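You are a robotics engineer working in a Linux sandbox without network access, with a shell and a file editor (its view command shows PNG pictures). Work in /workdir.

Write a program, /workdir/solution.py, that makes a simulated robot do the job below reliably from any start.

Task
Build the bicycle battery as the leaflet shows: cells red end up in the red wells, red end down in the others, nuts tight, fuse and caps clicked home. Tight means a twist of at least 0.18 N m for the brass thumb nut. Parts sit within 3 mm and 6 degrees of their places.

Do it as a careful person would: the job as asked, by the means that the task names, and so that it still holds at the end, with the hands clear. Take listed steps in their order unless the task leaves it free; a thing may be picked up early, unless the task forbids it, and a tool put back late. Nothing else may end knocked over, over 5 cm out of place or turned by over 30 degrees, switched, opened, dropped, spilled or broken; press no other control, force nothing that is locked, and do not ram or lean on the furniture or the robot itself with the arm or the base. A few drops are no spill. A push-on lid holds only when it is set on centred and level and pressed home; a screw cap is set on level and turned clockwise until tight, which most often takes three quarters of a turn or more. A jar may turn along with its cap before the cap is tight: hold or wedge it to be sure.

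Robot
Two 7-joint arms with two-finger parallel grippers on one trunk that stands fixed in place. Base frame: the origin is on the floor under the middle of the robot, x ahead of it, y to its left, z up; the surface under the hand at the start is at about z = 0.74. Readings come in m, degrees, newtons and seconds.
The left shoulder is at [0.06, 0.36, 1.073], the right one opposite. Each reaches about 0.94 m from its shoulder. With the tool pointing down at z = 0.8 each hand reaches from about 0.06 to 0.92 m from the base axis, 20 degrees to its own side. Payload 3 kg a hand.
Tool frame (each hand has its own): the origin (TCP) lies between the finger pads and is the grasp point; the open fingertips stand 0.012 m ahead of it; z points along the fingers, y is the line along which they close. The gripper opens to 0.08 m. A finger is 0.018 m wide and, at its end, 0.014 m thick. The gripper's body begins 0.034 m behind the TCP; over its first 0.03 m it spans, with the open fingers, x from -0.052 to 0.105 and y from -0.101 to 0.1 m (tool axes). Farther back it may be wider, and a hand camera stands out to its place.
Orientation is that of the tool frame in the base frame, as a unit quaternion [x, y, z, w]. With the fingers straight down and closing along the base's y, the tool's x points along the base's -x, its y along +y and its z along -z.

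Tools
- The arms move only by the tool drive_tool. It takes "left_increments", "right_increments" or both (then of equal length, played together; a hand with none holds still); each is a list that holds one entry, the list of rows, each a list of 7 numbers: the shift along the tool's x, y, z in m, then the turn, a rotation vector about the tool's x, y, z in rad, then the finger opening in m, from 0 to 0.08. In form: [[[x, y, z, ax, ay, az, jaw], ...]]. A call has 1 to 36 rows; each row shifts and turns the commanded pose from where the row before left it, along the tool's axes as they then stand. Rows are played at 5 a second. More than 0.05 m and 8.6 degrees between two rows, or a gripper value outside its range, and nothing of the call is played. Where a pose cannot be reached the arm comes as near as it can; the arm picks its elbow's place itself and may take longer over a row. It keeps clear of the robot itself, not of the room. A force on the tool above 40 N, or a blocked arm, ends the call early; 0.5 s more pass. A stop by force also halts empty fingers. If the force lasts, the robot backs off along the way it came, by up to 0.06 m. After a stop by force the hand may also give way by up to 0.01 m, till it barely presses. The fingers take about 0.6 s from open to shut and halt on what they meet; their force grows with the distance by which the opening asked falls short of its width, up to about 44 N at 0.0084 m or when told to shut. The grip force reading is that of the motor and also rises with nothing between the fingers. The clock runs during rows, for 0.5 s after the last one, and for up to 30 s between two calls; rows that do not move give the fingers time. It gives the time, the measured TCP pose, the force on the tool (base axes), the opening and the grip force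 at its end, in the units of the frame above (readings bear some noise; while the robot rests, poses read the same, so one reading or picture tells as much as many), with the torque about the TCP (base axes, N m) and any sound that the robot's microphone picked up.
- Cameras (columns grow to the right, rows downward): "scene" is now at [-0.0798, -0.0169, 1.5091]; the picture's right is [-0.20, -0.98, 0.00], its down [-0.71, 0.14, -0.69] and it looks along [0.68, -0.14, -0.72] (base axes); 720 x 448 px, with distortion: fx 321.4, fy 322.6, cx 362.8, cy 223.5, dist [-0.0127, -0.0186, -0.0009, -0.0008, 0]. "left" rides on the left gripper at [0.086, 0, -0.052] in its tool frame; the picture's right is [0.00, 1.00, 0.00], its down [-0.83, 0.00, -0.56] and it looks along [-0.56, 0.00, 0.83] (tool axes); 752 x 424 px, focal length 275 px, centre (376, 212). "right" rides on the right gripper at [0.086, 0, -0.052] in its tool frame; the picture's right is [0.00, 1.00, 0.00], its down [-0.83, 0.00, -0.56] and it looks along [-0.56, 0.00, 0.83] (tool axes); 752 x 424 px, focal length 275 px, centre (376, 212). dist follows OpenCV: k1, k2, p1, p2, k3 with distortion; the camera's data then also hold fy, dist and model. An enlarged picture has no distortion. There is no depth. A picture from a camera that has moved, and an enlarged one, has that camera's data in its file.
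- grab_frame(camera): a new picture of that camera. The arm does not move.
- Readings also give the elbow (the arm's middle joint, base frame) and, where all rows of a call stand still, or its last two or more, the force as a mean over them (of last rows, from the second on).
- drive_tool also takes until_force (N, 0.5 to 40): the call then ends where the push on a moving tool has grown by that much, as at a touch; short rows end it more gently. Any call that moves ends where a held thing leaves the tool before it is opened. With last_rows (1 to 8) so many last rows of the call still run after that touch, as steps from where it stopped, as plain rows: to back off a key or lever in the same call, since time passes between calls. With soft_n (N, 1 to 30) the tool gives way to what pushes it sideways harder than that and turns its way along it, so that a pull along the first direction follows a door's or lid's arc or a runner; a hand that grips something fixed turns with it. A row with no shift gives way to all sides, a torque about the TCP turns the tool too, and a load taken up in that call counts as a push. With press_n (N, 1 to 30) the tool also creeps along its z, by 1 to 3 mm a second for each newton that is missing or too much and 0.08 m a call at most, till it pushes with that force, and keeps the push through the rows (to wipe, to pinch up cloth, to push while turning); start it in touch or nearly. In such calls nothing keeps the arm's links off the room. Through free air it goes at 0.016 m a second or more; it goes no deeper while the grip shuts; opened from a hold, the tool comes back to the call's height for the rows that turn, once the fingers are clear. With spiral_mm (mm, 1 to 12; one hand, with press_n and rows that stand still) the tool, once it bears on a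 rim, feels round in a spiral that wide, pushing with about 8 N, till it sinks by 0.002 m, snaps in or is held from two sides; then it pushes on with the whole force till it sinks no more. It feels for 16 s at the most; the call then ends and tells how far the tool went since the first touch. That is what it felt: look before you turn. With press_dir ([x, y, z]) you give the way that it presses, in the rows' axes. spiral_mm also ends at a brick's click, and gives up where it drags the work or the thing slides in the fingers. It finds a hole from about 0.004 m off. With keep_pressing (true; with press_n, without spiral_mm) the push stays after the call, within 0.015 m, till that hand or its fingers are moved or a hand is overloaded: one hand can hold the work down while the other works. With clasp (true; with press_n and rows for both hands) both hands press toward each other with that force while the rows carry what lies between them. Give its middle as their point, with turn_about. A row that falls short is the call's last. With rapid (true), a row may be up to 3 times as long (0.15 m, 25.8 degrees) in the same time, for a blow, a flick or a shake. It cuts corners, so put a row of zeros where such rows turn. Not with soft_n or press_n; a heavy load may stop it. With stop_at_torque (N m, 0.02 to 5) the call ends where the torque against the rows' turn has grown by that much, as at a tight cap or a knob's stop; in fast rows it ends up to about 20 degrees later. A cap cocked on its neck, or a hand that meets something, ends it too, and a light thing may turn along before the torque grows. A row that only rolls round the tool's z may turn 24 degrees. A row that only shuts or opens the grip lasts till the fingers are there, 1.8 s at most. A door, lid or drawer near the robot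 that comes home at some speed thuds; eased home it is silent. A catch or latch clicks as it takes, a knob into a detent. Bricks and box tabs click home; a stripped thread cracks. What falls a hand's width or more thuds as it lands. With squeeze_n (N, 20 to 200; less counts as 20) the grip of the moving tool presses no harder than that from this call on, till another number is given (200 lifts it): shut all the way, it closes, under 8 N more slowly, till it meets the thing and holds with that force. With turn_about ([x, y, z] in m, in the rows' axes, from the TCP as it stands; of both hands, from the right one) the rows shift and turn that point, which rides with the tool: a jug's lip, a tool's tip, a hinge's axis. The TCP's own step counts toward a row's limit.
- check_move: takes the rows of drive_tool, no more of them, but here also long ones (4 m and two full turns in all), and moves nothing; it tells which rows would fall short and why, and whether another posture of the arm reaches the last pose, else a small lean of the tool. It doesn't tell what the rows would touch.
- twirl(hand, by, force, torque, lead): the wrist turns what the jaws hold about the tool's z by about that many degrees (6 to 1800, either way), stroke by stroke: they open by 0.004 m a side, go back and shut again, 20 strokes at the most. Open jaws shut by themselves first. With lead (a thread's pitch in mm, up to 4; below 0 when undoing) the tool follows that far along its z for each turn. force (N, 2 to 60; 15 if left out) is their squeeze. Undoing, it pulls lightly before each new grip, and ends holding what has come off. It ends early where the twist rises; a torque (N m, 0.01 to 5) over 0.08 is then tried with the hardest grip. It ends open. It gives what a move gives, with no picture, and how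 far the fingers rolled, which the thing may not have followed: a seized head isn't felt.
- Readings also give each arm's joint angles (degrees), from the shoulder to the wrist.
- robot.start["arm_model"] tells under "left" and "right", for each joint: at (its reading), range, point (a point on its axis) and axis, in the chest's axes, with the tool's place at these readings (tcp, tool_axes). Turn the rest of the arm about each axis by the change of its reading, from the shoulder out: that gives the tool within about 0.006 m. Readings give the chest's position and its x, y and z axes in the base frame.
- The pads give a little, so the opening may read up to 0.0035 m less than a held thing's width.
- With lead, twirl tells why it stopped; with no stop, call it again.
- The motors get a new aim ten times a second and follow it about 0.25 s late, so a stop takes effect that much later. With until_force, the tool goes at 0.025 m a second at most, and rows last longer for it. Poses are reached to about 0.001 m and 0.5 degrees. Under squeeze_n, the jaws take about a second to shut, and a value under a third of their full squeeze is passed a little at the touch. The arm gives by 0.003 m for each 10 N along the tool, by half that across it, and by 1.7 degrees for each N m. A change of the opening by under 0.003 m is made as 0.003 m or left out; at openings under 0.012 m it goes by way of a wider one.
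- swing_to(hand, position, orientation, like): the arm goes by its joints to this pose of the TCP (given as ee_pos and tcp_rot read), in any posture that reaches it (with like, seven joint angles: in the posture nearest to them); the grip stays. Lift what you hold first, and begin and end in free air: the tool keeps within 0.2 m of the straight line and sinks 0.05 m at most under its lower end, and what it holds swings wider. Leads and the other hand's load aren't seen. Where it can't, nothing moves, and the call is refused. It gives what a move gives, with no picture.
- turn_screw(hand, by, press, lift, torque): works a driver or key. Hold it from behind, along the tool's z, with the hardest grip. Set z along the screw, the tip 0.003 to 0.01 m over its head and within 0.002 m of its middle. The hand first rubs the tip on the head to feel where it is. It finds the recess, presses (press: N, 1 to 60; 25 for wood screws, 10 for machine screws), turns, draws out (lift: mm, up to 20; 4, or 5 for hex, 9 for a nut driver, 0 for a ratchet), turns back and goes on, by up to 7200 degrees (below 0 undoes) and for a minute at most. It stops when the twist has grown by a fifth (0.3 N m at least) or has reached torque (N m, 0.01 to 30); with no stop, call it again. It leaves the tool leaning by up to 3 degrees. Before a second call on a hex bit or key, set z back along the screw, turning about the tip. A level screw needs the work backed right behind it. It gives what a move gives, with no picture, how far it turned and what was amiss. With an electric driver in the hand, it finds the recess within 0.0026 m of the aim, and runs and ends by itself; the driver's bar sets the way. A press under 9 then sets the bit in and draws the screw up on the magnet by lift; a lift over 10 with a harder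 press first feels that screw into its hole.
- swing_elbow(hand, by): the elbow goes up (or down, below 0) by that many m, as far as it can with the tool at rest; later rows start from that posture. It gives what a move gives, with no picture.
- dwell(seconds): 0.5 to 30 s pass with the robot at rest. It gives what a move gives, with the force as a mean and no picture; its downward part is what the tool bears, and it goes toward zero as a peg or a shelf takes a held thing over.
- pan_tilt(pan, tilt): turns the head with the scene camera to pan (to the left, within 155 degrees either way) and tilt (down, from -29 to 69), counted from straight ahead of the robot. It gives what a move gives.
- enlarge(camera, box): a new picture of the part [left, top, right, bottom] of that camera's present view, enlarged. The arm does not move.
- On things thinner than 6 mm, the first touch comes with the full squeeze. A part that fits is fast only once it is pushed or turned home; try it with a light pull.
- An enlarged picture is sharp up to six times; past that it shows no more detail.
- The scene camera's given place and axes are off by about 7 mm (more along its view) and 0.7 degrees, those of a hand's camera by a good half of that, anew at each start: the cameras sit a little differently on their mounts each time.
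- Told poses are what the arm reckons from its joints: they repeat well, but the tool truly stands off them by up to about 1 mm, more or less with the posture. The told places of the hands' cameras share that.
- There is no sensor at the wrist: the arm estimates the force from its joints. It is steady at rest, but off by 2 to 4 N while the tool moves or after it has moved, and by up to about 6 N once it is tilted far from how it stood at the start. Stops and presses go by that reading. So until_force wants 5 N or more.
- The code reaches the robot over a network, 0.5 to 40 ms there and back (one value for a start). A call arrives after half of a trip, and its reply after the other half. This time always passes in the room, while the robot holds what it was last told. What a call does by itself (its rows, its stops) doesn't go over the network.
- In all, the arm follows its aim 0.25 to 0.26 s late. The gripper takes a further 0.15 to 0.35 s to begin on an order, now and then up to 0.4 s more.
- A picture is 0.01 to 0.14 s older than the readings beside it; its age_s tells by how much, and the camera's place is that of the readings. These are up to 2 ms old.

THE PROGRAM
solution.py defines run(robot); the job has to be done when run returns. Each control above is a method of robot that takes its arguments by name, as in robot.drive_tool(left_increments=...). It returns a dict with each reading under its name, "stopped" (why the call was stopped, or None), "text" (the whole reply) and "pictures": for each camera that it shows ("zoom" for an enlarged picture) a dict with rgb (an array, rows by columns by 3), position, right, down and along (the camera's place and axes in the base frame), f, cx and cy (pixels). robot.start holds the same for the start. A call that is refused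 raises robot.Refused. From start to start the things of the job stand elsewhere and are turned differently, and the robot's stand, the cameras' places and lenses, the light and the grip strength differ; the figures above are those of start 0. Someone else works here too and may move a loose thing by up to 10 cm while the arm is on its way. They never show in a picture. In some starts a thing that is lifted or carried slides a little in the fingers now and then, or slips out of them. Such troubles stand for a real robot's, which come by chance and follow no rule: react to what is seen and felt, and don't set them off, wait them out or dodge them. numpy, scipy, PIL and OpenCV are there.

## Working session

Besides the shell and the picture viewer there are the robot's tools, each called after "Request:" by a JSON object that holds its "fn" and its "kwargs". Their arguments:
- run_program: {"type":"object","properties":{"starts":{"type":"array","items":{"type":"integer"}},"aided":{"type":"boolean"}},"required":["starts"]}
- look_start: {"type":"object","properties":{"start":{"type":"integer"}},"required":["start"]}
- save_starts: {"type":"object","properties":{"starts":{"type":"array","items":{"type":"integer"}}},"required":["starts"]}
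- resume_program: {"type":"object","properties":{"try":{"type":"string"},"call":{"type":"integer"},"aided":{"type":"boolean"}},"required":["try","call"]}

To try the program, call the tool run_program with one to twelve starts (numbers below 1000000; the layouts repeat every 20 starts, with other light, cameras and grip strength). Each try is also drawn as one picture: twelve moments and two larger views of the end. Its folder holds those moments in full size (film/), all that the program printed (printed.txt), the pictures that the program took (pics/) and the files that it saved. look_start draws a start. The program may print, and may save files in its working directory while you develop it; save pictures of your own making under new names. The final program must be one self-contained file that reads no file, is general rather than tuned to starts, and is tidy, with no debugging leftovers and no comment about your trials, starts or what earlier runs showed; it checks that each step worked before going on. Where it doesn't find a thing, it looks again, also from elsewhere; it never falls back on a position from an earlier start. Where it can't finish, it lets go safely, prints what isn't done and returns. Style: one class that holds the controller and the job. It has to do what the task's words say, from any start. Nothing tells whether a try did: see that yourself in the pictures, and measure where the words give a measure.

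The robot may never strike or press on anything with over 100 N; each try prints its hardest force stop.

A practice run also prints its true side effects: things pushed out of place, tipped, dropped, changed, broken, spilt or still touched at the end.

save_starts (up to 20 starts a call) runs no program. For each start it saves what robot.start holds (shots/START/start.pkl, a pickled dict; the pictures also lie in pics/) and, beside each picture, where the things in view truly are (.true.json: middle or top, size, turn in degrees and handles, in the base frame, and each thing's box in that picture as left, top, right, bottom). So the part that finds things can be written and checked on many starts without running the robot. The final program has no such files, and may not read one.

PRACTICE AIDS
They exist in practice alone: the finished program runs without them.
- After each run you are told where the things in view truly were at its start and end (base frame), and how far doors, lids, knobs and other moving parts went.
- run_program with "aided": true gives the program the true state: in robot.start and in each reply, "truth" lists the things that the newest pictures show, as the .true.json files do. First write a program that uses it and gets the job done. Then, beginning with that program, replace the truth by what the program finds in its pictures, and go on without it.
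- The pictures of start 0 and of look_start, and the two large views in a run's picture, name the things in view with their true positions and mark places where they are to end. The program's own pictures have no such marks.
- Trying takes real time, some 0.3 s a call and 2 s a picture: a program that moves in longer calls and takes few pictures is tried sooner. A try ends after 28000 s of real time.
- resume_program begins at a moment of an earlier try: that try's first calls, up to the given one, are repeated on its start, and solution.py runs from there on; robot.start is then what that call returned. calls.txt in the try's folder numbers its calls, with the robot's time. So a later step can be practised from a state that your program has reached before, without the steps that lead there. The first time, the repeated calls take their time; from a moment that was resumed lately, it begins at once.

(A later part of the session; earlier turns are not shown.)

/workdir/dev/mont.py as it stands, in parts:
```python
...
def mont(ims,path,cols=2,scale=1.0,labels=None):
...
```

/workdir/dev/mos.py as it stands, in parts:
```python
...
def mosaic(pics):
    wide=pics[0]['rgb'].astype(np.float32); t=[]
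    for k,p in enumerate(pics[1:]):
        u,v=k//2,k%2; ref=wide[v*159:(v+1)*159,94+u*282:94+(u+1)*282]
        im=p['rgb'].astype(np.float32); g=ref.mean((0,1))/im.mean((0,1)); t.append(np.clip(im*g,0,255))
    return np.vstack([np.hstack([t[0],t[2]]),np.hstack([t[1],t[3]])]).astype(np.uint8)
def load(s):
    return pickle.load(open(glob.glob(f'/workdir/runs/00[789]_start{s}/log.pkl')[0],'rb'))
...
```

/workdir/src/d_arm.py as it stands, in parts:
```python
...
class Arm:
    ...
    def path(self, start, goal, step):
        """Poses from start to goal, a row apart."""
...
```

```bash
cd /workdir; cat src/d_arm.py dev/src_old/d_motion.py dev/x0.py
```

```text
# -------------------------------------------------------------------------------------- the arms


class Arm:
    """The kinematics of one arm, from the robot's own model of it."""

    def __init__(self, model, chest):
        self.rest = np.array(model["at"], float)
        self.limits = np.array(model["range"], float)
        self.points = carry(chest, 1000 * np.array(model["point"]))
        self.axes = np.array(model["axis"]) @ chest[:3, :3].T
        self.axes /= np.linalg.norm(self.axes, axis=1, keepdims=True)
        self.tool = pose(1000 * np.array(model["tcp"]))
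        self.tool[:3, :3] = Rotation.from_matrix(np.array(model["tool_axes"]).T).as_matrix()
        self.tool = chest @ self.tool
        self.shoulder = self.points[0]
        self.senses = np.sign(self.axes[[0, 6], 2])

    def forward(self, joints):
        """For rows of joint angles: the tool's poses and the joints' points and axes."""
        turn, shift = np.tile(np.eye(3), (len(joints), 1, 1)), np.zeros((len(joints), 3))
        points, axes = [], []
        for point, axis, angle in zip(self.points, self.axes, (joints - self.rest).T):
            points.append(turn @ point + shift)
            axes.append(turn @ axis)
            turn = turn @ Rotation.from_rotvec(angle[:, None] * axis, degrees=True).as_matrix()
            shift = points[-1] - turn @ point
        tools = np.tile(np.eye(4), (len(joints), 1, 1))
        tools[:, :3, :3], tools[:, :3, 3] = turn, shift
        return tools @ self.tool, np.stack(points, 1), np.stack(axes, 1)

    def bearing(self, tcp):
        return math.degrees(math.atan2(tcp[1, 3] - self.shoulder[1], tcp[0, 3] - self.shoulder[0]))

    def heading(self, tcp):
        """The tool's yaw, counted the way that the wrist can turn to it."""
        middle = self.bearing(tcp) + self.senses[1] * self.limits[6].mean()
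        return middle + wrap(yaw_of(tcp) - middle)

    def solve(self, goals):
        """Easy postures for the goals, and by how many degrees each keeps off the joints' limits."""
        goals = np.array(goals)
        joints = np.array([[self.senses[0] * self.bearing(g), 25, 0, 105, 0, 45,
                            self.senses[1] * (self.heading(g) - self.bearing(g))] for g in goals])
        low, high = self.limits[:, 0].copy(), self.limits[:, 1]
        low[3] = 28
        for ease in [0.3] * 24 + [0] * 6:
            tools, points, axes = self.forward(joints)
            turn = Rotation.from_matrix(goals[:, :3, :3] @ tools[:, :3, :3].transpose(0, 2, 1)).as_rotvec()
            miss = np.c_[(goals - tools)[:, :3, 3] / 300, turn]
            slope = np.concatenate([np.cross(axes, tools[:, None, :3, 3] - points) / 300, axes], 2)
            wish = np.maximum(low + 35 - joints, 0) - np.maximum(joints - high + 35, 0)
            wish = ease * np.radians(2 * wish - joints * (0, 0, 1, 0, 0.5, 0, 0))
            pull = np.linalg.solve(slope.transpose(0, 2, 1) @ slope + 0.003 * np.eye(6),
                                   (miss - np.einsum("nj,njk->nk", wish, slope))[..., None])
            step = np.degrees(wish + (slope @ pull)[..., 0])
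            joints += step / np.maximum(np.abs(step).max(1, keepdims=True) / 20, 1)
            joints = np.clip(joints, low, high)
        room = np.minimum(joints - low, high - joints).min(1)
        return joints, np.where(np.linalg.norm(miss, axis=1) < 0.004, room, -1.0)

    def path(self, start, goal, step):
        """Poses from start to goal, a row apart."""
        first, last = self.heading(start), self.heading(goal)
        leaning = at(yaw=-first) @ start
        lean = twist(inv(leaning) @ at(yaw=-last) @ goal)[3:]
        shift = goal[:3, 3] - start[:3, 3]
        count = max(1, math.ceil(max(norm(shift) / step, (abs(last - first) + norm(lean)) / 8.4)))
        poses = []
        for share in np.arange(1, count + 1) / count:
            poses.append(at(yaw=first + share * (last - first)) @ leaning @ pose(turn=share * lean))
            poses[-1][:3, 3] = start[:3, 3] + share * shift
        return poses


# -------------------------------------------------------------------------------------- the arms


class Arm:
    """The kinematics of one arm, from the robot's own model of it."""

    def __init__(self, model, chest):
        self.rest = np.array(model["at"], float)
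        self.limits = np.array(model["range"], float)
        self.points = carry(chest, 1000 * np.array(model["point"]))
        self.axes = np.array(model["axis"]) @ chest[:3, :3].T
        self.axes /= np.linalg.norm(self.axes, axis=1, keepdims=True)
        self.tool = pose(1000 * np.array(model["tcp"]))
        self.tool[:3, :3] = Rotation.from_matrix(np.array(model["tool_axes"]).T).as_matrix()
        self.tool = chest @ self.tool
        self.shoulder = self.points[0]
        self.senses = np.sign(self.axes[[0, 6], 2])

    def forward(self, joints):
        """For rows of joint angles: the tool's poses and the joints' points and axes."""
        turn, shift = np.tile(np.eye(3), (len(joints), 1, 1)), np.zeros((len(joints), 3))
        points, axes = [], []
        for point, axis, angle in zip(self.points, self.axes, (joints - self.rest).T):
            points.append(turn @ point + shift)
            axes.append(turn @ axis)
            turn = turn @ Rotation.from_rotvec(angle[:, None] * axis, degrees=True).as_matrix()
            shift = points[-1] - turn @ point
        tools = np.tile(np.eye(4), (len(joints), 1, 1))
        tools[:, :3, :3], tools[:, :3, 3] = turn, shift
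        return tools @ self.tool, np.stack(points, 1), np.stack(axes, 1)

    def bearing(self, tcp):
        return math.degrees(math.atan2(tcp[1, 3] - self.shoulder[1], tcp[0, 3] - self.shoulder[0]))

    def heading(self, tcp):
        """The tool's yaw, counted the way that the wrist can turn to it."""
        middle = self.bearing(tcp) + self.senses[1] * self.limits[6].mean()
        return middle + wrap(yaw_of(tcp) - middle)

    def solve(self, goals):
        """Easy postures for the goals, and by how many degrees each keeps off the joints' limits."""
        goals = np.array(goals)
        joints = np.array([[self.senses[0] * self.bearing(g), 25, 0, 105, 0, 45,
                            self.senses[1] * (self.heading(g) - self.bearing(g))] for g in goals])
        low, high = self.limits[:, 0].copy(), self.limits[:, 1]
        low[3] = 28
        for ease in [0.3] * 24 + [0] * 6:
            tools, points, axes = self.forward(joints)
            turn = Rotation.from_matrix(goals[:, :3, :3] @ tools[:, :3, :3].transpose(0, 2, 1)).as_rotvec()
            miss = np.c_[(goals - tools)[:, :3, 3] / 300, turn]
            slope = np.concatenate([np.cross(axes, tools[:, None, :3, 3] - points) / 300, axes], 2)
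            wish = np.maximum(low + 35 - joints, 0) - np.maximum(joints - high + 35, 0)
            wish = ease * np.radians(2 * wish - joints * (0, 0, 1, 0, 0.5, 0, 0))
            pull = np.linalg.solve(slope.transpose(0, 2, 1) @ slope + 0.003 * np.eye(6),
                                   (miss - np.einsum("nj,njk->nk", wish, slope))[..., None])
            step = np.degrees(wish + (slope @ pull)[..., 0])
            joints += step / np.maximum(np.abs(step).max(1, keepdims=True) / 20, 1)
            joints = np.clip(joints, low, high)
        room = np.minimum(joints - low, high - joints).min(1)
        return joints, np.where(np.linalg.norm(miss, axis=1) < 0.004, room, -1.0)

    def path(self, start, goal, step):
        """Poses from start to goal, a row apart."""
        first, last = self.heading(start), self.heading(goal)
        leaning = at(yaw=-first) @ start
        lean = twist(inv(leaning) @ at(yaw=-last) @ goal)[3:]
        shift = goal[:3, 3] - start[:3, 3]
        count = max(1, math.ceil(max(norm(shift) / step, (abs(last - first) + norm(lean)) / 8.4)))
        poses = []
        for share in np.arange(1, count + 1) / count:
            poses.append(at(yaw=first + share * (last - first)) @ leaning @ pose(turn=share * lean))
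            poses[-1][:3, 3] = start[:3, 3] + share * shift
        return poses


class Trouble(Exception):
    """A step went wrong and has to be done anew."""


class Job:
    """Controls the robot and builds the battery."""

    def __init__(self, robot):
        self.robot = robot
        self.reading = dict(robot.start)
        chest = pose(1000 * np.array(self.reading["chest position"]))
        self.arm = {hand: Arm(self.reading["arm_model"][hand], chest) for hand in HANDS}
        self.jaw = {hand: self.opening(hand) for hand in HANDS}
        self.mount = {hand: np.eye(4) for hand in HANDS}

    # ------------------------------------------------------------------------------- readings

    def tcp(self, hand):
        frame = pose(1000 * np.array(self.reading[hand + "_ee_pos"], float))
        frame[:3, :3] = Rotation.from_quat(self.reading[hand + "_tcp_rot"]).as_matrix()
        return frame

    def opening(self, hand):
        return float(np.clip(1000 * self.reading[hand + "_gripper_width"], 0, 80))

    def force(self, hand):
        return np.array(self.reading[hand + "_contact_force"], float)

    def picture(self, hand, window=None):
        if window is None:
            picture = self.robot.grab_frame(camera=hand)["pictures"][hand]
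        else:
            picture = self.robot.enlarge(camera=hand, box=[int(v) for v in window])["pictures"]["zoom"]
        return View(picture, hand, self.tcp(hand), self.opening(hand), self.mount[hand])

    def close_up(self, hand, points, border=10.0):
        """An enlarged picture that shows the points and a border around them."""
        local = carry(inv(self.tcp(hand) @ LENS @ self.mount[hand]), points)
        depth = np.maximum(local[:, 2:], 20)
        low = (LENS_F * (local[:, :2] - border) / depth).min(0) + LENS_SIZE / 2
        high = (LENS_F * (local[:, :2] + border) / depth).max(0) + LENS_SIZE / 2
        low, high = np.clip(low, 0, LENS_SIZE), np.clip(high, 0, LENS_SIZE)
        size = np.round(LENS_SIZE * np.clip(((high - low) / LENS_SIZE).max(), 0.22, 1))
        corner = np.round(np.clip((low + high - size) / 2, 0, LENS_SIZE - size))
        return self.picture(hand, None if size[0] > 700 else [*corner, *(corner + size)])

    # --------------------------------------------------------------------------------- moving

    def rows(self, hand, goals, step=45.0, jaw=None, rest=1):
        """The rows that lead through the goals, with the pose that each row commands."""
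        if jaw is not None:
            self.jaw[hand] = jaw
        poses = [self.tcp(hand)]
        for goal in goals:
            poses += self.arm[hand].path(poses[-1], goal, step)
        poses += [poses[-1]] * rest
        moves = [twist(inv(a) @ b) for a, b in zip(poses, poses[1:])]
        return [[*(m[:3] / 1000), *np.radians(m[3:]), self.jaw[hand] / 1000] for m in moves], poses[1:]

    def drive(self, plans, **options):
        """Plays rows for one hand or both. Tells whether all hands arrived."""
        length = max(len(rows) for rows, _ in plans.values())
        for rows, poses in plans.values():
            poses += [poses[-1]] * (length - len(rows))
            rows += [[0.0] * 6 + rows[-1][6:]] * (length - len(rows))
        for first in range(0, length, 36):
            increments = {hand + "_increments": [[[float(v) for v in row] for row in rows[first:first + 36]]]
                          for hand, (rows, _) in plans.items()}
            self.reading.update(self.robot.drive_tool(**increments, **options))
            for hand, (_, poses) in plans.items():
                error = twist(inv(poses[first:first + 36][-1]) @ self.tcp(hand))
                if self.reading["stopped"] or norm(error[:3]) > 10 or norm(error[3:]) > 4:
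                    return False
        return True

    def move(self, hand, *goals, step=45.0, jaw=None, rest=1, **options):
        return self.drive({hand: self.rows(hand, goals, step, jaw, rest)}, **options)

    def settle(self, hand, goal, within=0.3):
        """Brings the tool to a pose close by as exactly as the arm can."""
        for _ in range(4):
            error = twist(inv(goal) @ self.tcp(hand))
            if norm(error[:2]) < within and abs(error[2]) < 1 and norm(error[3:]) < within:
                break
            self.move(hand, at(z=1.5) @ goal, goal)

    def swing(self, hand, goal):
        """Goes to a pose in free air by the joints, into an easy posture."""
        self.reading.update(self.robot.swing_to(
            hand=hand, position=(goal[:3, 3] / 1000).tolist(),
            orientation=Rotation.from_matrix(goal[:3, :3]).as_quat().tolist(),
            like=self.arm[hand].solve([goal])[0][0].tolist()))


import pickle, time
np.set_printoptions(precision=2, suppress=True, linewidth=200)
def corners(frame, shape):
    return carry(frame,[(p.x+a*p.half_x,p.y+b*p.half_y,z) for p in shape for a in(-1,1) for b in(-1,1) for z in(p.low,p.high)])
class Dev(Job):
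    def __init__(s, robot):
        super().__init__(robot); s.log=[]
    def move(s,h,*g,**k):
        s.goal=g[-1] if g else s.tcp(h); return super().move(h,*g,**k)
    def keep(s,tag,view,**k):
        d=dict(view.__dict__); d['rgb']=view.rgb.astype(np.uint8); s.log.append(dict(tag=tag,view=d,**k)); return view
    def save(s): pickle.dump(s.log,open('log.pkl','wb'))
    def say(s,tag,h):
        e=s.tcp(h)[:3,3]-s.goal[:3,3]
        t=s.reading.get('text','')
        print(f"[{s.reading['time_s']:.1f}] {tag} p={s.tcp(h)[:3,3]} err={e} rot={twist(inv(s.goal)@s.tcp(h))[3:]} F={s.force(h)} jaw={s.opening(h):.1f} gf={s.reading[h+'_gripper_force']}")
    def looking(s,target,dist,yaw,lean):
        T=downward(yaw,lean); cam=T@LENS
        T[:3,3]=np.array(target)-dist*cam[:3,2]-cam[:3,3]; return T
    def calib(s,h,base):
        c=carry(base,(0,0,40)); out=c[:2]-s.arm[h].shoulder[:2]; az=math.degrees(math.atan2(out[1],out[0])); sg=1 if h=='right' else -1
        views=[]
        for yaw,lean,dist in ((0,34,300),(-70,10,230),(0,0,260),(80,34,200),(150,5,240),(80,5,300)):
            T=s.looking(c,dist,az+sg*yaw,lean)
            ok=s.move(h,T); s.say('cal',h); print(ok,s.reading[h+'_joint angles'])
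            views.append(s.keep('cal',s.close_up(h,corners(base,SHAPE['base']))))
        t=time.time()
        r=fit(views,SHAPE['base'],base,(8,8,3,.3,.3,3),8,mount_spread=(4,4,5,.5,.5,.5))
        r=fit(views,SHAPE['base'],r.pose,(8,8,3,.3,.3,3),2,mount_spread=(4,4,5,.5,.5,.5))
        s.mount[h]=views[0].mount
        print('calib',h,twist(s.mount[h]),twist(r.pose),r.support,r.count,time.time()-t)
        return r.pose
M0=pose((-2.58,-3.,-2.96),(.3,.2,.37)); B0=at(638.08,-198.56,740,-105.24)
def notes(s):
    t=s.reading['text'].split('\n'); t=[l for l in t if not l.startswith(('left_','right_','chest','head','time_s','right joints','left joints'))]
    if t: print('   >>',t)
def up(s,h,z=960):
    T=s.tcp(h).copy(); T[2,3]=max(T[2,3],z); return T
def hi(T,z=960):
    T=T.copy(); T[2,3]=max(T[2,3],z); return T
def pick(s,h,kind,guess,grip,spread,jaw,hover=70,squeeze=30,reach=4,z=960):
    G=guess@grip
    s.move(h,up(s,h,z),hi(G,z),at(z=hover)@G,jaw=jaw); s.say('hover '+kind,h)
    v=s.keep('hover '+kind,s.close_up(h,corners(guess,SHAPE[kind]),8),kind=kind)
    r=fit([v],SHAPE[kind],guess,spread,reach); print('  fit',twist(inv(guess)@r.pose),r[1:]); part=r.pose; s.log[-1]['pose']=part
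    G=part@grip
    s.move(h,at(z=25)@G,rest=0); s.move(h,G,step=5,until_force=8); s.say('down',h)
    s.move(h,jaw=0,squeeze_n=squeeze); s.say('shut',h); notes(s)
    held=inv(s.tcp(h))@part
    s.move(h,at(z=15)@G,step=5,rest=0); s.move(h,hi(G,z)); s.say('lifted',h); notes(s)
    v=s.keep('held '+kind,s.close_up(h,corners(s.tcp(h)@held,SHAPE[kind]),6),kind=kind)
    r=fit([v],SHAPE[kind],v.tcp@held,(1.5,1.5,1.5,2,2,2 if spread[5]>.1 else .01),3); print('  slip',twist(inv(held)@inv(v.tcp)@r.pose),r[1:]); s.log[-1]['pose']=r.pose
    return inv(v.tcp)@r.pose
def peek(s,h,base,stack,held,kind,T):
    s.move(h,hi(T,s.tcp(h)[2,3]),T); s.say('peek',h)
    shape=SHAPE['base']
    v=s.keep('peek',s.close_up(h,corners(base,shape),5),kind='base')
    r=fit([v],shape,base,(3,3,.5,.1,.1,1),3,bodies=stack+[(v.tcp@held,SHAPE[kind])]); print('  base',twist(inv(base)@r.pose),r[1:]); s.log[-1]['pose']=r.pose
    return r.pose
def flat(x,y,phi): return at(x,y,742.6,phi-90)@pose(turn=(90,0,0))@at(z=-12.8)
def mkdev(robot):
    if 'arm_model' not in robot.start: print('no arm model in start',list(robot.start))
    return Dev(robot)
M1=M0@pose((.65,0,0))
```

```bash
cd /workdir; cat dev/sv.py dev/mos.py dev/rd.py dev/fa.py dev/mont.py dev/show.py; ls runs; ls shots | head -30
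```

```text
exec(open('/workdir/dev/rd.py').read())
from mos import load, mosaic
import json,os
def sweeps(s):
    out=[]
    for l in load(s)[:2]:
        T=np.eye(4); T[:3,3]=1000*l['pose'][0]; T[:3,:3]=l['pose'][1]
        out.append([View(p,l['hand'],T,80,np.eye(4)) for p in l['pics']])
    return out
def mosview(s,k):
    l=load(s)[k]; T=np.eye(4); T[:3,3]=1000*l['pose'][0]; T[:3,:3]=l['pose'][1]
    p=dict(l['pics'][1]); p['rgb']=mosaic(l['pics']); return View(p,l['hand'],T,80,np.eye(4))
def ray(v,u):
    d=v.camera[:3,:3]@np.r_[(np.array(u,float)-v.centre)/v.f,1]; return v.camera[:3,3],d
def onz(v,u,z):
    c,d=ray(v,u); return c+d*(z-c[2])/d[2]
def truth(s):
    T={}
    for p in glob.glob(f'/workdir/shots/{s%20}/pics/*.true.json'):
        for t in json.load(open(p))['things']: T[(t['name'],tuple(t['centre']))]=t
    return list(T.values())
import sys,glob; sys.path.insert(0,'/workdir/dev')
from mont import *
def mosaic(pics):
    wide=pics[0]['rgb'].astype(np.float32); t=[]
    for k,p in enumerate(pics[1:]):
        u,v=k//2,k%2; ref=wide[v*159:(v+1)*159,94+u*282:94+(u+1)*282]
        im=p['rgb'].astype(np.float32); g=ref.mean((0,1))/im.mean((0,1)); t.append(np.clip(im*g,0,255))
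    return np.vstack([np.hstack([t[0],t[2]]),np.hstack([t[1],t[3]])]).astype(np.uint8)
def load(s):
    return pickle.load(open(glob.glob(f'/workdir/runs/00[789]_start{s}/log.pkl')[0],'rb'))
if __name__=='__main__':
    out=[mosaic(load(s)[1]['pics'])[:,250:1350] for s in (44,47,49,51,53,54)]
    mont(out,'/workdir/v/a.png',cols=2,scale=.8)
import sys,pickle,glob; sys.path.insert(0,'/workdir/dev'); sys.path.insert(0,'/workdir')
from mont import mont
exec(''.join(open(f).read() for f in sorted(glob.glob('/workdir/src/*.py'))))
np.set_printoptions(precision=2, suppress=True, linewidth=200)
def mkview(d):
    v=View.__new__(View); v.__dict__.update(d); v.rgb=v.rgb.astype(np.float32); return v
def rd(run):
    L=pickle.load(open(glob.glob(f'/workdir/runs/{run}*/log.pkl')[0],'rb'))
    for l in L: l['v']=mkview(l['view'])
    return L
def u8(v): return np.clip(v.rgb,0,255).astype(np.uint8)
def over(v,items,bodies=(),im=None,col=(0,255,255)):
    im=u8(v) if im is None else im
    for frame,shape in items:
        _,px,_=v.edges(frame,shape,bodies)
        for u in px: cv2.circle(im,tuple(np.round(u*16).astype(int)),14,col,-1,cv2.LINE_AA,4)
    return im
from scipy.optimize import least_squares
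def pfit(views,model,x0,sc,ks=(10,7,5,3,3),bodies=()):
    """model(x)->(frame,shape); generic parameter fit through per-edge point tracking"""
    x=np.array(x0,float); sc=np.array(sc,float); x0=x.copy()
    def pts(x,v,mask=None,gap=None,counts=None):
        frame,shape=model(x); eye=carry(inv(frame),v.camera[:3,3])
        return frame,shape,eye
    for k in ks:
        obs=[]
        frame,shape=model(x)
        for v in views:
            P,px,n=v.edges(frame,shape,bodies)
            off,ok=v.step_near(px,n,k); obs.append((P[ok],px[ok],n[ok],off[ok]))
        J=[]
        for j in range(len(x)):
            y=x.copy(); y[j]+=1e-3; f2,s2=model(y); col=[]
            for v,(P,px,n,off) in zip(views,obs):
                eye=carry(inv(f2),v.camera[:3,3]); e0=carry(inv(frame),v.camera[:3,3])
                g=max(1.0,9*norm(e0)/v.f)
                Q0,_=outline(shape,e0,g); Q1,_=outline(s2,eye,g)
                if len(Q0)!=len(Q1): col.append(np.zeros(len(P))); continue
                d=((P[:,None]-Q0[None])**2).sum(2).argmin(1)
                Q=Q1[d]; bad=np.linalg.norm(Q-P,axis=1)>.01
                if bad.any(): Q[bad]=Q1[((P[bad][:,None]-Q1[None])**2).sum(2).argmin(1)]
                col.append(((v.project(carry(f2,Q))-px)*n).sum(1)/1e-3)
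            J.append(np.concatenate(col))
        J=np.array(J).T; r=np.concatenate([o[3] for o in obs]); st=np.zeros(len(x))
        for _ in range(6):
            w=1/((k/4)**2+(r-J@st)**2)
            st=np.linalg.solve(J.T@(w[:,None]*J)+np.diag(1/sc**2),J.T@(w*r)-(x-x0)/sc**2)
        x=x+st
    print('n',len(r),'med',np.median(np.abs(r-J@st)).round(2),x)
    return x
def pfit2(views,model,x,sc,ks=(10,7,5,3,3),n=3,bodies=()):
    for i in range(n):
        x=pfit(views,model,x,sc,ks if i==0 else (3,3),bodies)
        fr,sh=model(x)
        for v in views:
            r=fit([v],sh,fr,(1,1,.3,.01,.01,.3),1.5,bodies); v.told=fr@inv(r.pose)@v.told
    return pfit(views,model,x,sc,(3,3),bodies)
exec(open('/workdir/dev/sv.py').read())
import time
SS=list(map(int,sys.argv[1:]))
NAME={'battery base':'base','lithium cell':'cell','cell holder':'holder','contact board':'board','battery cover':'cover','spacer tube':'spacer'}
for s in SS:
    t=time.time(); tops=[TopView(v) for v in sweeps(s)]; T=find_all(tops,{k:v+(1 if k!='leaflet' else 0) for k,v in COUNT.items()}) if os.environ.get('X') else find_all(tops,COUNT); line=''
    for k in COUNT:
        q=[th for th in T if th.kind==k]
        line+=f" {k[:3].upper()} "+' '.join(f"{th.quality*100:.0f}"+('abcd'[[l.rest is th.look.rest for l in LOOKS if l.kind==k].index(True)] if k in('cell','cap','fuse','spacer') else '') for th in q[(7 if k=='cell' else 0):])
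        if k in('holder','board'):
            for th in q[:1]: e=Rotation.from_matrix(th.pose[:3,:3]).as_euler('ZYX',degrees=True); line+=f"(p{e[1]:.0f} r{e[2]:.0f} z{th.pose[2,3]:.0f})"
    err=[0]
    for tr in truth(s):
        if tr['name'] in NAME:
            q=[norm(th.middle[:2]-1000*np.array(tr['centre'][:2])) for th in T if th.kind==NAME[tr['name']]]; err.append(min(q) if q else 999)
    print(s,f'{time.time()-t:.0f}s err {max(err):.0f}',line,flush=True)
    pickle.dump(dict(things=[(th.kind,th.pose,[l.rest is th.look.rest for l in LOOKS].index(True),th.quality) for th in T]),open(f'/tmp/fa{s}.pkl','wb'))
    if os.environ.get('Y'):
        line=''
        for look in LOOKS[5:]:
            q=[t.quality for top in tops for t in top.find(look,1)]; line+=f' {look.kind} {max(q+[0])*100:.0f}'
        print('      rest',line,flush=True)
import sys,numpy as np,cv2,pickle
def mont(ims,path,cols=2,scale=1.0,labels=None):
    ims=[cv2.resize(i,None,fx=scale,fy=scale,interpolation=cv2.INTER_AREA if scale<1 else cv2.INTER_CUBIC) if scale!=1 else i for i in ims]
    h=max(i.shape[0] for i in ims); w=max(i.shape[1] for i in ims)
    rows=(len(ims)+cols-1)//cols
    W=np.zeros((rows*h,cols*w,3),np.uint8)
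    for k,i in enumerate(ims):
        if i.ndim==2: i=np.dstack([i]*3)
        y,x=(k//cols)*h,(k%cols)*w
        W[y:y+i.shape[0],x:x+i.shape[1]]=i
        if labels: cv2.putText(W,str(labels[k]),(x+4,y+16),0,.55,(255,255,0),1,cv2.LINE_AA)
    cv2.imwrite(path,W[...,::-1])
exec(open('/workdir/dev/rd.py').read())
SHAPE["stud"]=[rod(3.95,0,9),rod(3,10,10),box(176,60,-106,0,-STUD_X)]
L=rd(sys.argv[1]); a,b=(int(sys.argv[2]),int(sys.argv[3])) if len(sys.argv)>2 else (0,99); L=L[a:b]
mont([over(l['v'],[(l['pose'],SHAPE[l['kind']])]) if 'pose' in l else u8(l['v']) for l in L],'/workdir/v/a.png',labels=[l['tag'] for l in L],cols=3,scale=.7)
002_start0
003_start0
004_start0
005_start0
006_start5
007_start25
007_start33
007_start35
007_start37
008_start40
008_start41
008_start42
008_start43
008_start44
008_start45
008_start46
008_start47
008_start48
008_start49
009_start50
009_start51
009_start52
009_start53
009_start54
009_start55
009_start56
009_start57
009_start58
009_start59
010_start0
011_start0
012_start0
013_start0
014_start0
015_start0
0
1
10
11
12
13
14
15
16
17
18
19
2
3
4
5
6
7
8
9
```

```bash
cd /workdir; cat dev/x5.py; echo -----; cat dev/x6.py; echo ----; cat dev/x4.py
```

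```text
def run(robot):
    s=mkdev(robot); h='right'; s.mount[h]=M1; base=at(638.1,-198.5,740,-105.3)
    stack=[(base@at(z=66),SHAPE['holder']),(base@at(z=78),SHAPE['board'])]
    held=pick(s,h,'cover',at(771,-215,740,70),at(z=101)@downward(0),(3,3,.5,.2,.2,3),78,hover=90,z=1000,squeeze=40)
    W=base@at(0,0,6,180); G=W@inv(held)
    s.move(h,at(z=150)@base@at(y=-170)@inv(base)@G); s.say('peek',h)
    v=s.keep('peek',s.close_up(h,corners(base,SHAPE['base']),5),kind='board')
    r=fit([v],SHAPE['board'],base@at(z=78),(2,2,.5,.2,.2,1),3,bodies=[(v.tcp@held,SHAPE['cover'])]); print('  board',twist(inv(base)@r.pose),r[1:]); s.log[-1]['pose']=r.pose
    base=r.pose@at(z=-78); base=at(*base[:2,3],740,yaw_of(base))
    W=base@at(0,0,6,180); G=W@inv(held)
    s.move(h,at(z=150)@G,at(z=95)@G,step=25); s.settle(h,at(z=90)@G); s.say('above',h); s.keep('above',s.picture(h))
    for dz in (60,30,15,-3):
        ok=s.move(h,at(z=dz)@G,step=5,until_force=7); s.say('in %g'%dz,h); notes(s)
        if not ok: break
    s.keep('in',s.picture(h))
    s.move(h,jaw=74,rest=2); notes(s); s.move(h,at(z=80)@G)
    v=s.keep('after',s.close_up(h,corners(W,SHAPE['cover']),5),kind='cover')
    r=fit([v],SHAPE['cover'],W,(2,2,5,1,1,1),3); print('  cover',twist(inv(W)@r.pose),r[1:]); s.log[-1]['pose']=r.pose
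    # nut
    held=pick(s,h,'nut',at(455,52,740),at(z=13.5)@downward(20),(4,4,.3,.1,.1,.01),44,reach=6,z=930); print('held',twist(inv(held)))
    N=base@at(STUD_X,0,112,105); G=N@inv(held)
    s.move(h,hi(G,930),at(z=45)@G); s.say('peek',h)
    v=s.keep('peek',s.close_up(h,corners(N,SHAPE['nut']),25),kind='stud'); SHAPE['stud']=[rod(3.95,0,9),rod(3,10,10),box(176,60,-106,0,-STUD_X)]
    r=fit([v],SHAPE['stud'],base@at(STUD_X,0,112),(2,2,1,.2,.2,.5),3,bodies=[(v.tcp@held,SHAPE['nut'])]); print('  stud',twist(inv(base)@r.pose),r[1:]); s.log[-1]['pose']=r.pose
    N=at(*r.pose[:2,3],852,0); G=N@inv(held)
    s.move(h,at(z=14)@G,step=10); s.settle(h,at(z=13)@G); s.say('above',h); s.keep('above',s.close_up(h,corners(N,SHAPE['nut']),15))
    ok=s.move(h,at(z=0)@G,step=2,until_force=6); s.say('touch',h); notes(s); s.keep('touch',s.close_up(h,corners(N,SHAPE['nut']),15))
    s.save()
-----
def run(robot):
    s=mkdev(robot); h='right'; s.mount[h]=M1; base=at(637.8,-199,740,-105.5); s.jaw[h]=0
    held=inv(at(z=12.85)@downward(20))
    s.move(h,at(z=35)@s.tcp(h),step=10)
    v=s.keep('held',s.close_up(h,corners(s.tcp(h)@held,SHAPE['nut']),6),kind='nut')
    r=fit([v],SHAPE['nut'],v.tcp@held,(1.5,1.5,.2,.3,.3,.01),3); held=inv(v.tcp)@r.pose; print('held',twist(held),r[1:]); s.log[-1]['pose']=r.pose
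    N=base@at(STUD_X,0,115)
    v=s.keep('peek',s.close_up(h,corners(N,SHAPE['nut']),25),kind='cover'); sh=[p._replace(low=p.low+8,high=p.high+8) for p in SHAPE['cover']]+STUDS
    r=fit([v],sh,base,(2,2,.5,.1,.1,.5),3,bodies=[(v.tcp@held,SHAPE['nut'])]); print('  base',twist(inv(base)@r.pose),r[1:]); s.log[-1]['pose']=r.pose@at(z=8); base=r.pose
    N=at(*carry(base,(STUD_X,0,115)),0); G=N@inv(held)
    s.move(h,at(z=11)@G,step=10); s.settle(h,at(z=10)@G); s.say('above',h); s.keep('above',s.close_up(h,corners(N,SHAPE['nut']),15))
    ok=s.move(h,at(z=0)@G,step=1,until_force=6); s.say('touch',h); notes(s); s.keep('touch',s.close_up(h,corners(N,SHAPE['nut']),15))
    print(s.reading['right_joint angles'])
    for i in range(3):
        t=time.time()
        s.reading.update(robot.twirl(hand=h,by=1080,force=15,torque=.25,lead=1.25)); s.say('twirl',h); notes(s); print(yaw_of(s.tcp(h)),s.reading['right_joint angles'],time.time()-t,[k for k in s.reading if not k.startswith(('left','right'))])
        s.keep('twirl',s.close_up(h,corners(N,SHAPE['nut']),25))
        if 'twist' in s.reading['text']: break
    s.jaw[h]=s.opening(h)
    s.move(h,at(z=60)@s.tcp(h),jaw=40)
    v=s.keep('after',s.close_up(h,corners(N,SHAPE['nut']),25),kind='nut')
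    r=fit([v],sh,base,(3,3,.5,.1,.1,3),4,bodies=[(N,SHAPE['nut'])]); print('  base',twist(inv(base)@r.pose),r[1:]); base=r.pose
    N=at(*carry(base,(STUD_X,0,115)),0)
    r=fit([v],SHAPE['nut'],N,(.2,.2,4,.1,.1,.01),4); print('  nut',twist(inv(N)@r.pose),r[1:]); s.log[-1]['pose']=r.pose
    # cap
    held=pick(s,h,'cap',at(554.9,-104,740),at(z=14)@downward(75-90),(4,4,.3,.1,.1,.01),36,reach=5,z=930); print('held',twist(held))
    N=at(*carry(base,(-POST_X,0,115)),0); G=N@inv(held)
    s.move(h,hi(G,930),at(z=45)@G); s.say('peek',h)
    v=s.keep('peek',s.close_up(h,corners(N,SHAPE['nut']),25),kind='cover')
    r=fit([v],sh,base,(2,2,.5,.1,.1,.5),3,bodies=[(v.tcp@held,SHAPE['cap'])]); print('  base',twist(inv(base)@r.pose),r[1:]); s.log[-1]['pose']=r.pose@at(z=8); base=r.pose
    N=at(*carry(base,(-POST_X,0,115)),0); G=N@inv(held)
    s.move(h,at(z=11)@G,step=10); s.settle(h,at(z=10)@G); s.say('above',h); s.keep('above',s.close_up(h,corners(N,SHAPE['nut']),15))
    for f in (6,12,20,30):
        ok=s.move(h,at(z=-12)@G,step=1,until_force=f); s.goal=G; s.say('press %d'%f,h); notes(s); s.keep('press',s.close_up(h,corners(N,SHAPE['nut']),15))
        if 'heard' in s.reading['text']: break
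    s.move(h,jaw=36,rest=2); s.move(h,at(z=60)@G)
    v=s.keep('after',s.close_up(h,corners(N,SHAPE['nut']),25),kind='cap')
    r=fit([v],SHAPE['cap'],N,(.2,.2,4,.1,.1,.01),4); print('  cap',twist(inv(N)@r.pose),r[1:]); s.log[-1]['pose']=r.pose
    s.save()
----
def run(robot):
    s=mkdev(robot); h='right'; s.mount[h]=M0; base=at(638.1,-199,740,-105.3); FS=SHAPE['fuse']
    F=flat(549,-280,-125); grip=inv(F)@at(549,-280,753)@downward(55)
    s.move(h,up(s,h,1000)); t=s.reading['time_s']; s.swing(h,at(500,-300,1000)@downward(0)); print('swing',s.reading['time_s']-t,s.reading['right_joint angles']); notes(s)
    held=pick(s,h,'fuse',F,grip,(3,.3,3,.2,4,.2),36)
    F=flat(430,-70,180)
    G=F@inv(held); s.move(h,hi(G),at(z=10)@G); s.move(h,at(z=.5)@G,step=3); s.say('set',h); s.move(h,jaw=36,rest=2); s.move(h,up(s,h,900))
    grip=inv(F)@at(430+1.5+2.1,-70,740+14.85+.5)@downward(0,45)
    held=pick(s,h,'fuse',F,grip,(3,.3,3,.2,4,.2),36,z=900)
    print('held',twist(inv(held)),'planned',twist(grip))
    board=base@at(z=78)
    best=max((s.arm[h].solve([board@at(z=30,yaw=y)@inv(held)])[1][0],y) for y in(0,180)); print(best); y=180
    opts=[(s.arm[h].solve([board@at(z=30,yaw=y)@inv(held)]),y,(board@at(z=30,yaw=y)@inv(held)@LENS)[:3,3]) for y in(0,180)]; print(opts)
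    y=min(opts,key=lambda o:o[2][0])[1]
    G=board@at(z=9.4,yaw=y)@inv(held)
    s.move(h,up(s,h,1020)); t=s.reading['time_s']; s.swing(h,at(z=170)@G); print('swing',s.reading['time_s']-t,s.reading['right_joint angles']); notes(s)
    for dz in (70,25):
        s.move(h,at(z=dz)@G,step=25); s.say('peek',h)
        v=s.keep('peek',s.picture(h),kind='board')
        r=fit([v],SHAPE['board'],board,(2,2,.5,.2,.2,1),2,bodies=[(v.tcp@held,FS)]); print('  board',twist(inv(board)@r.pose),r[1:]); s.log[-1]['pose']=r.pose
        v=s.keep('held',s.close_up(h,np.r_[corners(v.tcp@held,FS),corners(board,SHAPE['board'][1:2])],6),kind='fuse')
        q=fit([v],FS,v.tcp@held,(1,1,1,2,2,2),1.5); print('  slip',twist(inv(held)@inv(v.tcp)@q.pose),q[1:]); s.log[-1]['pose']=q.pose
        if dz==70: board=r.pose; G=board@at(z=9.4,yaw=y)@inv(held)
    s.move(h,at(z=9)@G,step=5); s.settle(h,at(z=9)@G); s.say('above',h); s.keep('above',s.close_up(h,corners(board@at(z=9),FS),8))
    for dz in (5,3,1.5,0,-1.5):
        ok=s.move(h,at(z=dz)@G,step=1,until_force=6); s.say('in %g'%dz,h); notes(s); s.keep('in',s.close_up(h,corners(board@at(z=9),FS),8))
        if not ok: break
    s.move(h,jaw=30,rest=2); notes(s); s.keep('open',s.close_up(h,corners(board@at(z=9),FS),8))
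    s.move(h,at(z=170)@G)
    s.swing(h,board@at(z=170)@downward(180))
    s.move(h,board@at(z=80)@downward(180),jaw=0); s.keep('look',s.close_up(h,corners(board@at(z=9),FS),8))
    P=board@at(z=9.4+19+12)@downward(180)
    s.move(h,at(z=8)@P,step=15); s.say('pre',h)
    ok=s.move(h,at(z=-8)@P,step=1,until_force=8); s.say('touch',h); notes(s)
    ok=s.move(h,at(z=-14)@P,step=1,until_force=22); s.say('press',h); notes(s)
    s.move(h,at(z=40)@P);  s.keep('look',s.close_up(h,corners(board@at(z=9),FS),8))
    s.move(h,at(z=100)@P)
    s.save()
```

View /workdir/start0/pics/000_scene.png

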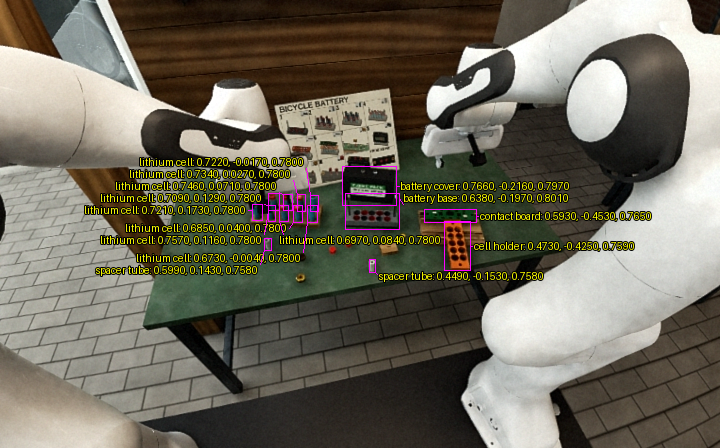

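```bash
cd /workdir; cat > /tmp/m.py <<'E'
import sys; sys.path.insert(0,'/workdir/dev')
from mos import *
L=load(40)
mont([mosaic(L[0]['pics']),mosaic(L[1]['pics'])],'/workdir/v/a.png',cols=1,scale=.9)
print([k for k in L[2]] if isinstance(L[2],dict) else type(L[2]))
E
python3 /tmp/m.py; cat runs/015_start0/printed.txt | head -60; cat runs/015_start0/calls.txt | tail -30
```

```text
['stopped', 'text', 'time_s', 'left_ee_pos', 'left_tcp_rot', 'left_contact_force', 'left_ft_torque', 'left_gripper_width', 'left_gripper_force', 'left_joint angles', 'left_elbow', 'right_ee_pos', 'right_tcp_rot', 'right_contact_force', 'right_ft_torque', 'right_gripper_width', 'right_gripper_force', 'right_joint angles', 'right_elbow', 'chest position', 'chest axes', 'head pan, tilt', 'arm_model']
held [  -3.32    0.29   12.98   31.22 -177.05   -0.16] (0.6126126126126126, 111)
  base [-0.11 -0.96 -0.26  0.02  0.01 -0.11] (0.21153846153846154, 260)
[272.5] above p=[ 613.6 -271.7  878.1] err=[-0.27 -0.35  0.4 ] rot=[-0.08 -0.26 -0.04] F=[-0.4  0.2  0.7] jaw=22.8 gf=28.0
[274.9] touch p=[ 613.5 -271.8  874.2] err=[-0.37 -0.45  6.5 ] rot=[-0.08 -0.26 -0.04] F=[ 0.  -0.5  1.1] jaw=22.8 gf=28.4
   >> ["stopped in row 9 (right hand): the force on the tool changed by as much as was asked; the commanded pose now lies on the row's line, as far along as the tool got"]
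[13.9, 19.0, -4.8, 125.5, 3.2, 35.2, -13.3]
[338.9] twirl p=[ 609.5 -276.   875.3] err=[-4.37 -4.65  7.6 ] rot=[ -0.38  -0.45 151.33] F=[-0.3 -1.   0.2] jaw=35.8 gf=0.0
   >> ['fingers rolled: 1050.0', 'strokes: 7']
-131.33191223778854 [56.2, 27.0, -47.2, 125.0, 31.3, 39.7, 118.7] 164.9478418827057 ['stopped', 'text', 'time_s', 'chest position', 'chest axes', 'head pan, tilt', '2.85 times; it has an f, cx and cy of its own', 'pictures', 'arm_model', 'stopped in row 9 (right hand)', 'fingers rolled', 'strokes']
[401.5] twirl p=[ 607.3 -276.9  871.7] err=[-6.57 -5.55  4.  ] rot=[ -0.19   0.22 152.2 ] F=[-0.5 -1.   0.3] jaw=35.8 gf=0.0
   >> ['fingers rolled: 900.0', 'strokes: 6']
-132.20279446024585 [55.8, 27.2, -46.9, 125.3, 32.0, 39.6, 118.9] 172.3800413608551 ['stopped', 'text', 'time_s', 'chest position', 'chest axes', 'head pan, tilt', '2.85 times; it has an f, cx and cy of its own', 'pictures', 'arm_model', 'stopped in row 9 (right hand)', 'fingers rolled', 'strokes']
[462.6] twirl p=[ 607.7 -280.3  870.2] err=[-6.17 -8.95  2.5 ] rot=[ -0.13  -0.36 -28.67] F=[-0.1 -1.1  0.1] jaw=0.0 gf=0.0
   >> ['fingers rolled: 415.0', 'strokes: 6', 'stopped: the grip shut on nothing']
48.66960179682575 [17.8, 18.8, -9.4, 127.0, 6.0, 34.1, -44.7] 146.78044176101685 ['stopped', 'text', 'time_s', 'chest position', 'chest axes', 'head pan, tilt', '2.85 times; it has an f, cx and cy of its own', 'pictures', 'arm_model', 'stopped in row 9 (right hand)', 'fingers rolled', 'strokes']
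  base [-1.56  0.51  0.08  0.   -0.01  0.47] (0.052132701421800945, 211)
  nut [ 0.03 -0.03 -2.74 -0.    0.   -0.  ] (0.09473684210526316, 95)
[467.4] hover cap p=[ 555.5 -104.   823.3] err=[ 0.6  0.  -0.7] rot=[0.24 0.08 0.06] F=[-0.6 -0.7  0.4] jaw=36.0 gf=0.1
  fit [ 0.65  0.72  0.18  0.01 -0.02  0.  ] (0.9520958083832335, 167)
[470.2] down p=[ 554.8 -102.7  753.6] err=[-0.74  0.58 -0.58] rot=[ 0.24 -0.01  0.06] F=[-0.8 -0.4  0.1] jaw=36.0 gf=0.1
[472.2] shut p=[ 554.8 -102.7  753.6] err=[0. 0. 0.] rot=[-0.   -0.   -0.47] F=[-0.4 -0.5  0.1] jaw=18.7 gf=26.4
[475.0] lifted p=[ 554.9 -104.2  929.8] err=[-0.64 -0.92 -0.2 ] rot=[-0.02 -0.21  0.06] F=[-0.6 -0.3 -0.4] jaw=18.7 gf=26.9
  slip [ 0.05  0.29 -0.15 -0.07  0.17 -0.  ] (0.8272727272727273, 110)
held [  -0.84   -0.02   13.58  -22.84 -178.4     0.24]
[476.5] peek p=[ 642.5 -177.   913. ] err=[ 0.08 -0.27 -0.4 ] rot=[-0.26  0.06  0.34] F=[-0.1 -0.2  0.7] jaw=18.7 gf=26.2
  base [-0.94 -0.69 -0.03  0.    0.   -0.16] (0.008032128514056224, 249)
[480.3] above p=[ 642.1 -175.5  878.2] err=[ 0.05  0.16 -0.18] rot=[-0.03  0.04  0.23] F=[ 0.3 -0.7  0.5] jaw=18.7 gf=26.3
[485.5] press 6 p=[ 642.1 -175.4  856.8] err=[  0.05   0.26 -11.58] rot=[-0.03  0.04  0.23] F=[-0.5 -0.3  0.9] jaw=18.7 gf=26.4
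[486.4] press 12 p=[ 641.9 -176.3  855.5] err=[ -0.15  -0.64 -12.88] rot=[-0.03  0.03 -0.23] F=[0.  0.  1.2] jaw=18.7 gf=26.3
[487.5] press 20 p=[ 642.  -175.1  856.8] err=[ -0.05   0.56 -11.58] rot=[-0.03  0.03 -0.23] F=[ 0.4 -0.4  0.5] jaw=18.7 gf=26.2
[488.5] press 30 p=[ 641.9 -176.3  856.5] err=[ -0.15  -0.64 -11.88] rot=[-0.03  0.04  0.23] F=[ 0.5 -0.6  0.3] jaw=18.7 gf=26.9
  cap [ 0.  0.  0.  0. -0.  0.] (0.0, 112)
195 401.5 s enlarge
196 462.6 s twirl
197 462.6 s enlarge
198 463.8 s drive_tool
199 463.8 s enlarge
200 467.4 s drive_tool
201 467.4 s enlarge
202 468.3 s drive_tool
203 470.2 s drive_tool
204 472.2 s drive_tool
205 473.5 s drive_tool
206 475.0 s drive_tool
207 475.0 s enlarge
208 476.5 s drive_tool
209 476.6 s enlarge
210 478.1 s drive_tool
211 479.2 s drive_tool
212 480.3 s drive_tool
213 480.4 s enlarge
214 485.5 s drive_tool
215 485.5 s enlarge
216 486.4 s drive_tool
217 486.4 s enlarge
218 487.5 s drive_tool
219 487.6 s enlarge
220 488.5 s drive_tool
221 488.5 s enlarge
222 489.8 s drive_tool
223 490.9 s drive_tool
224 490.9 s enlarge
```

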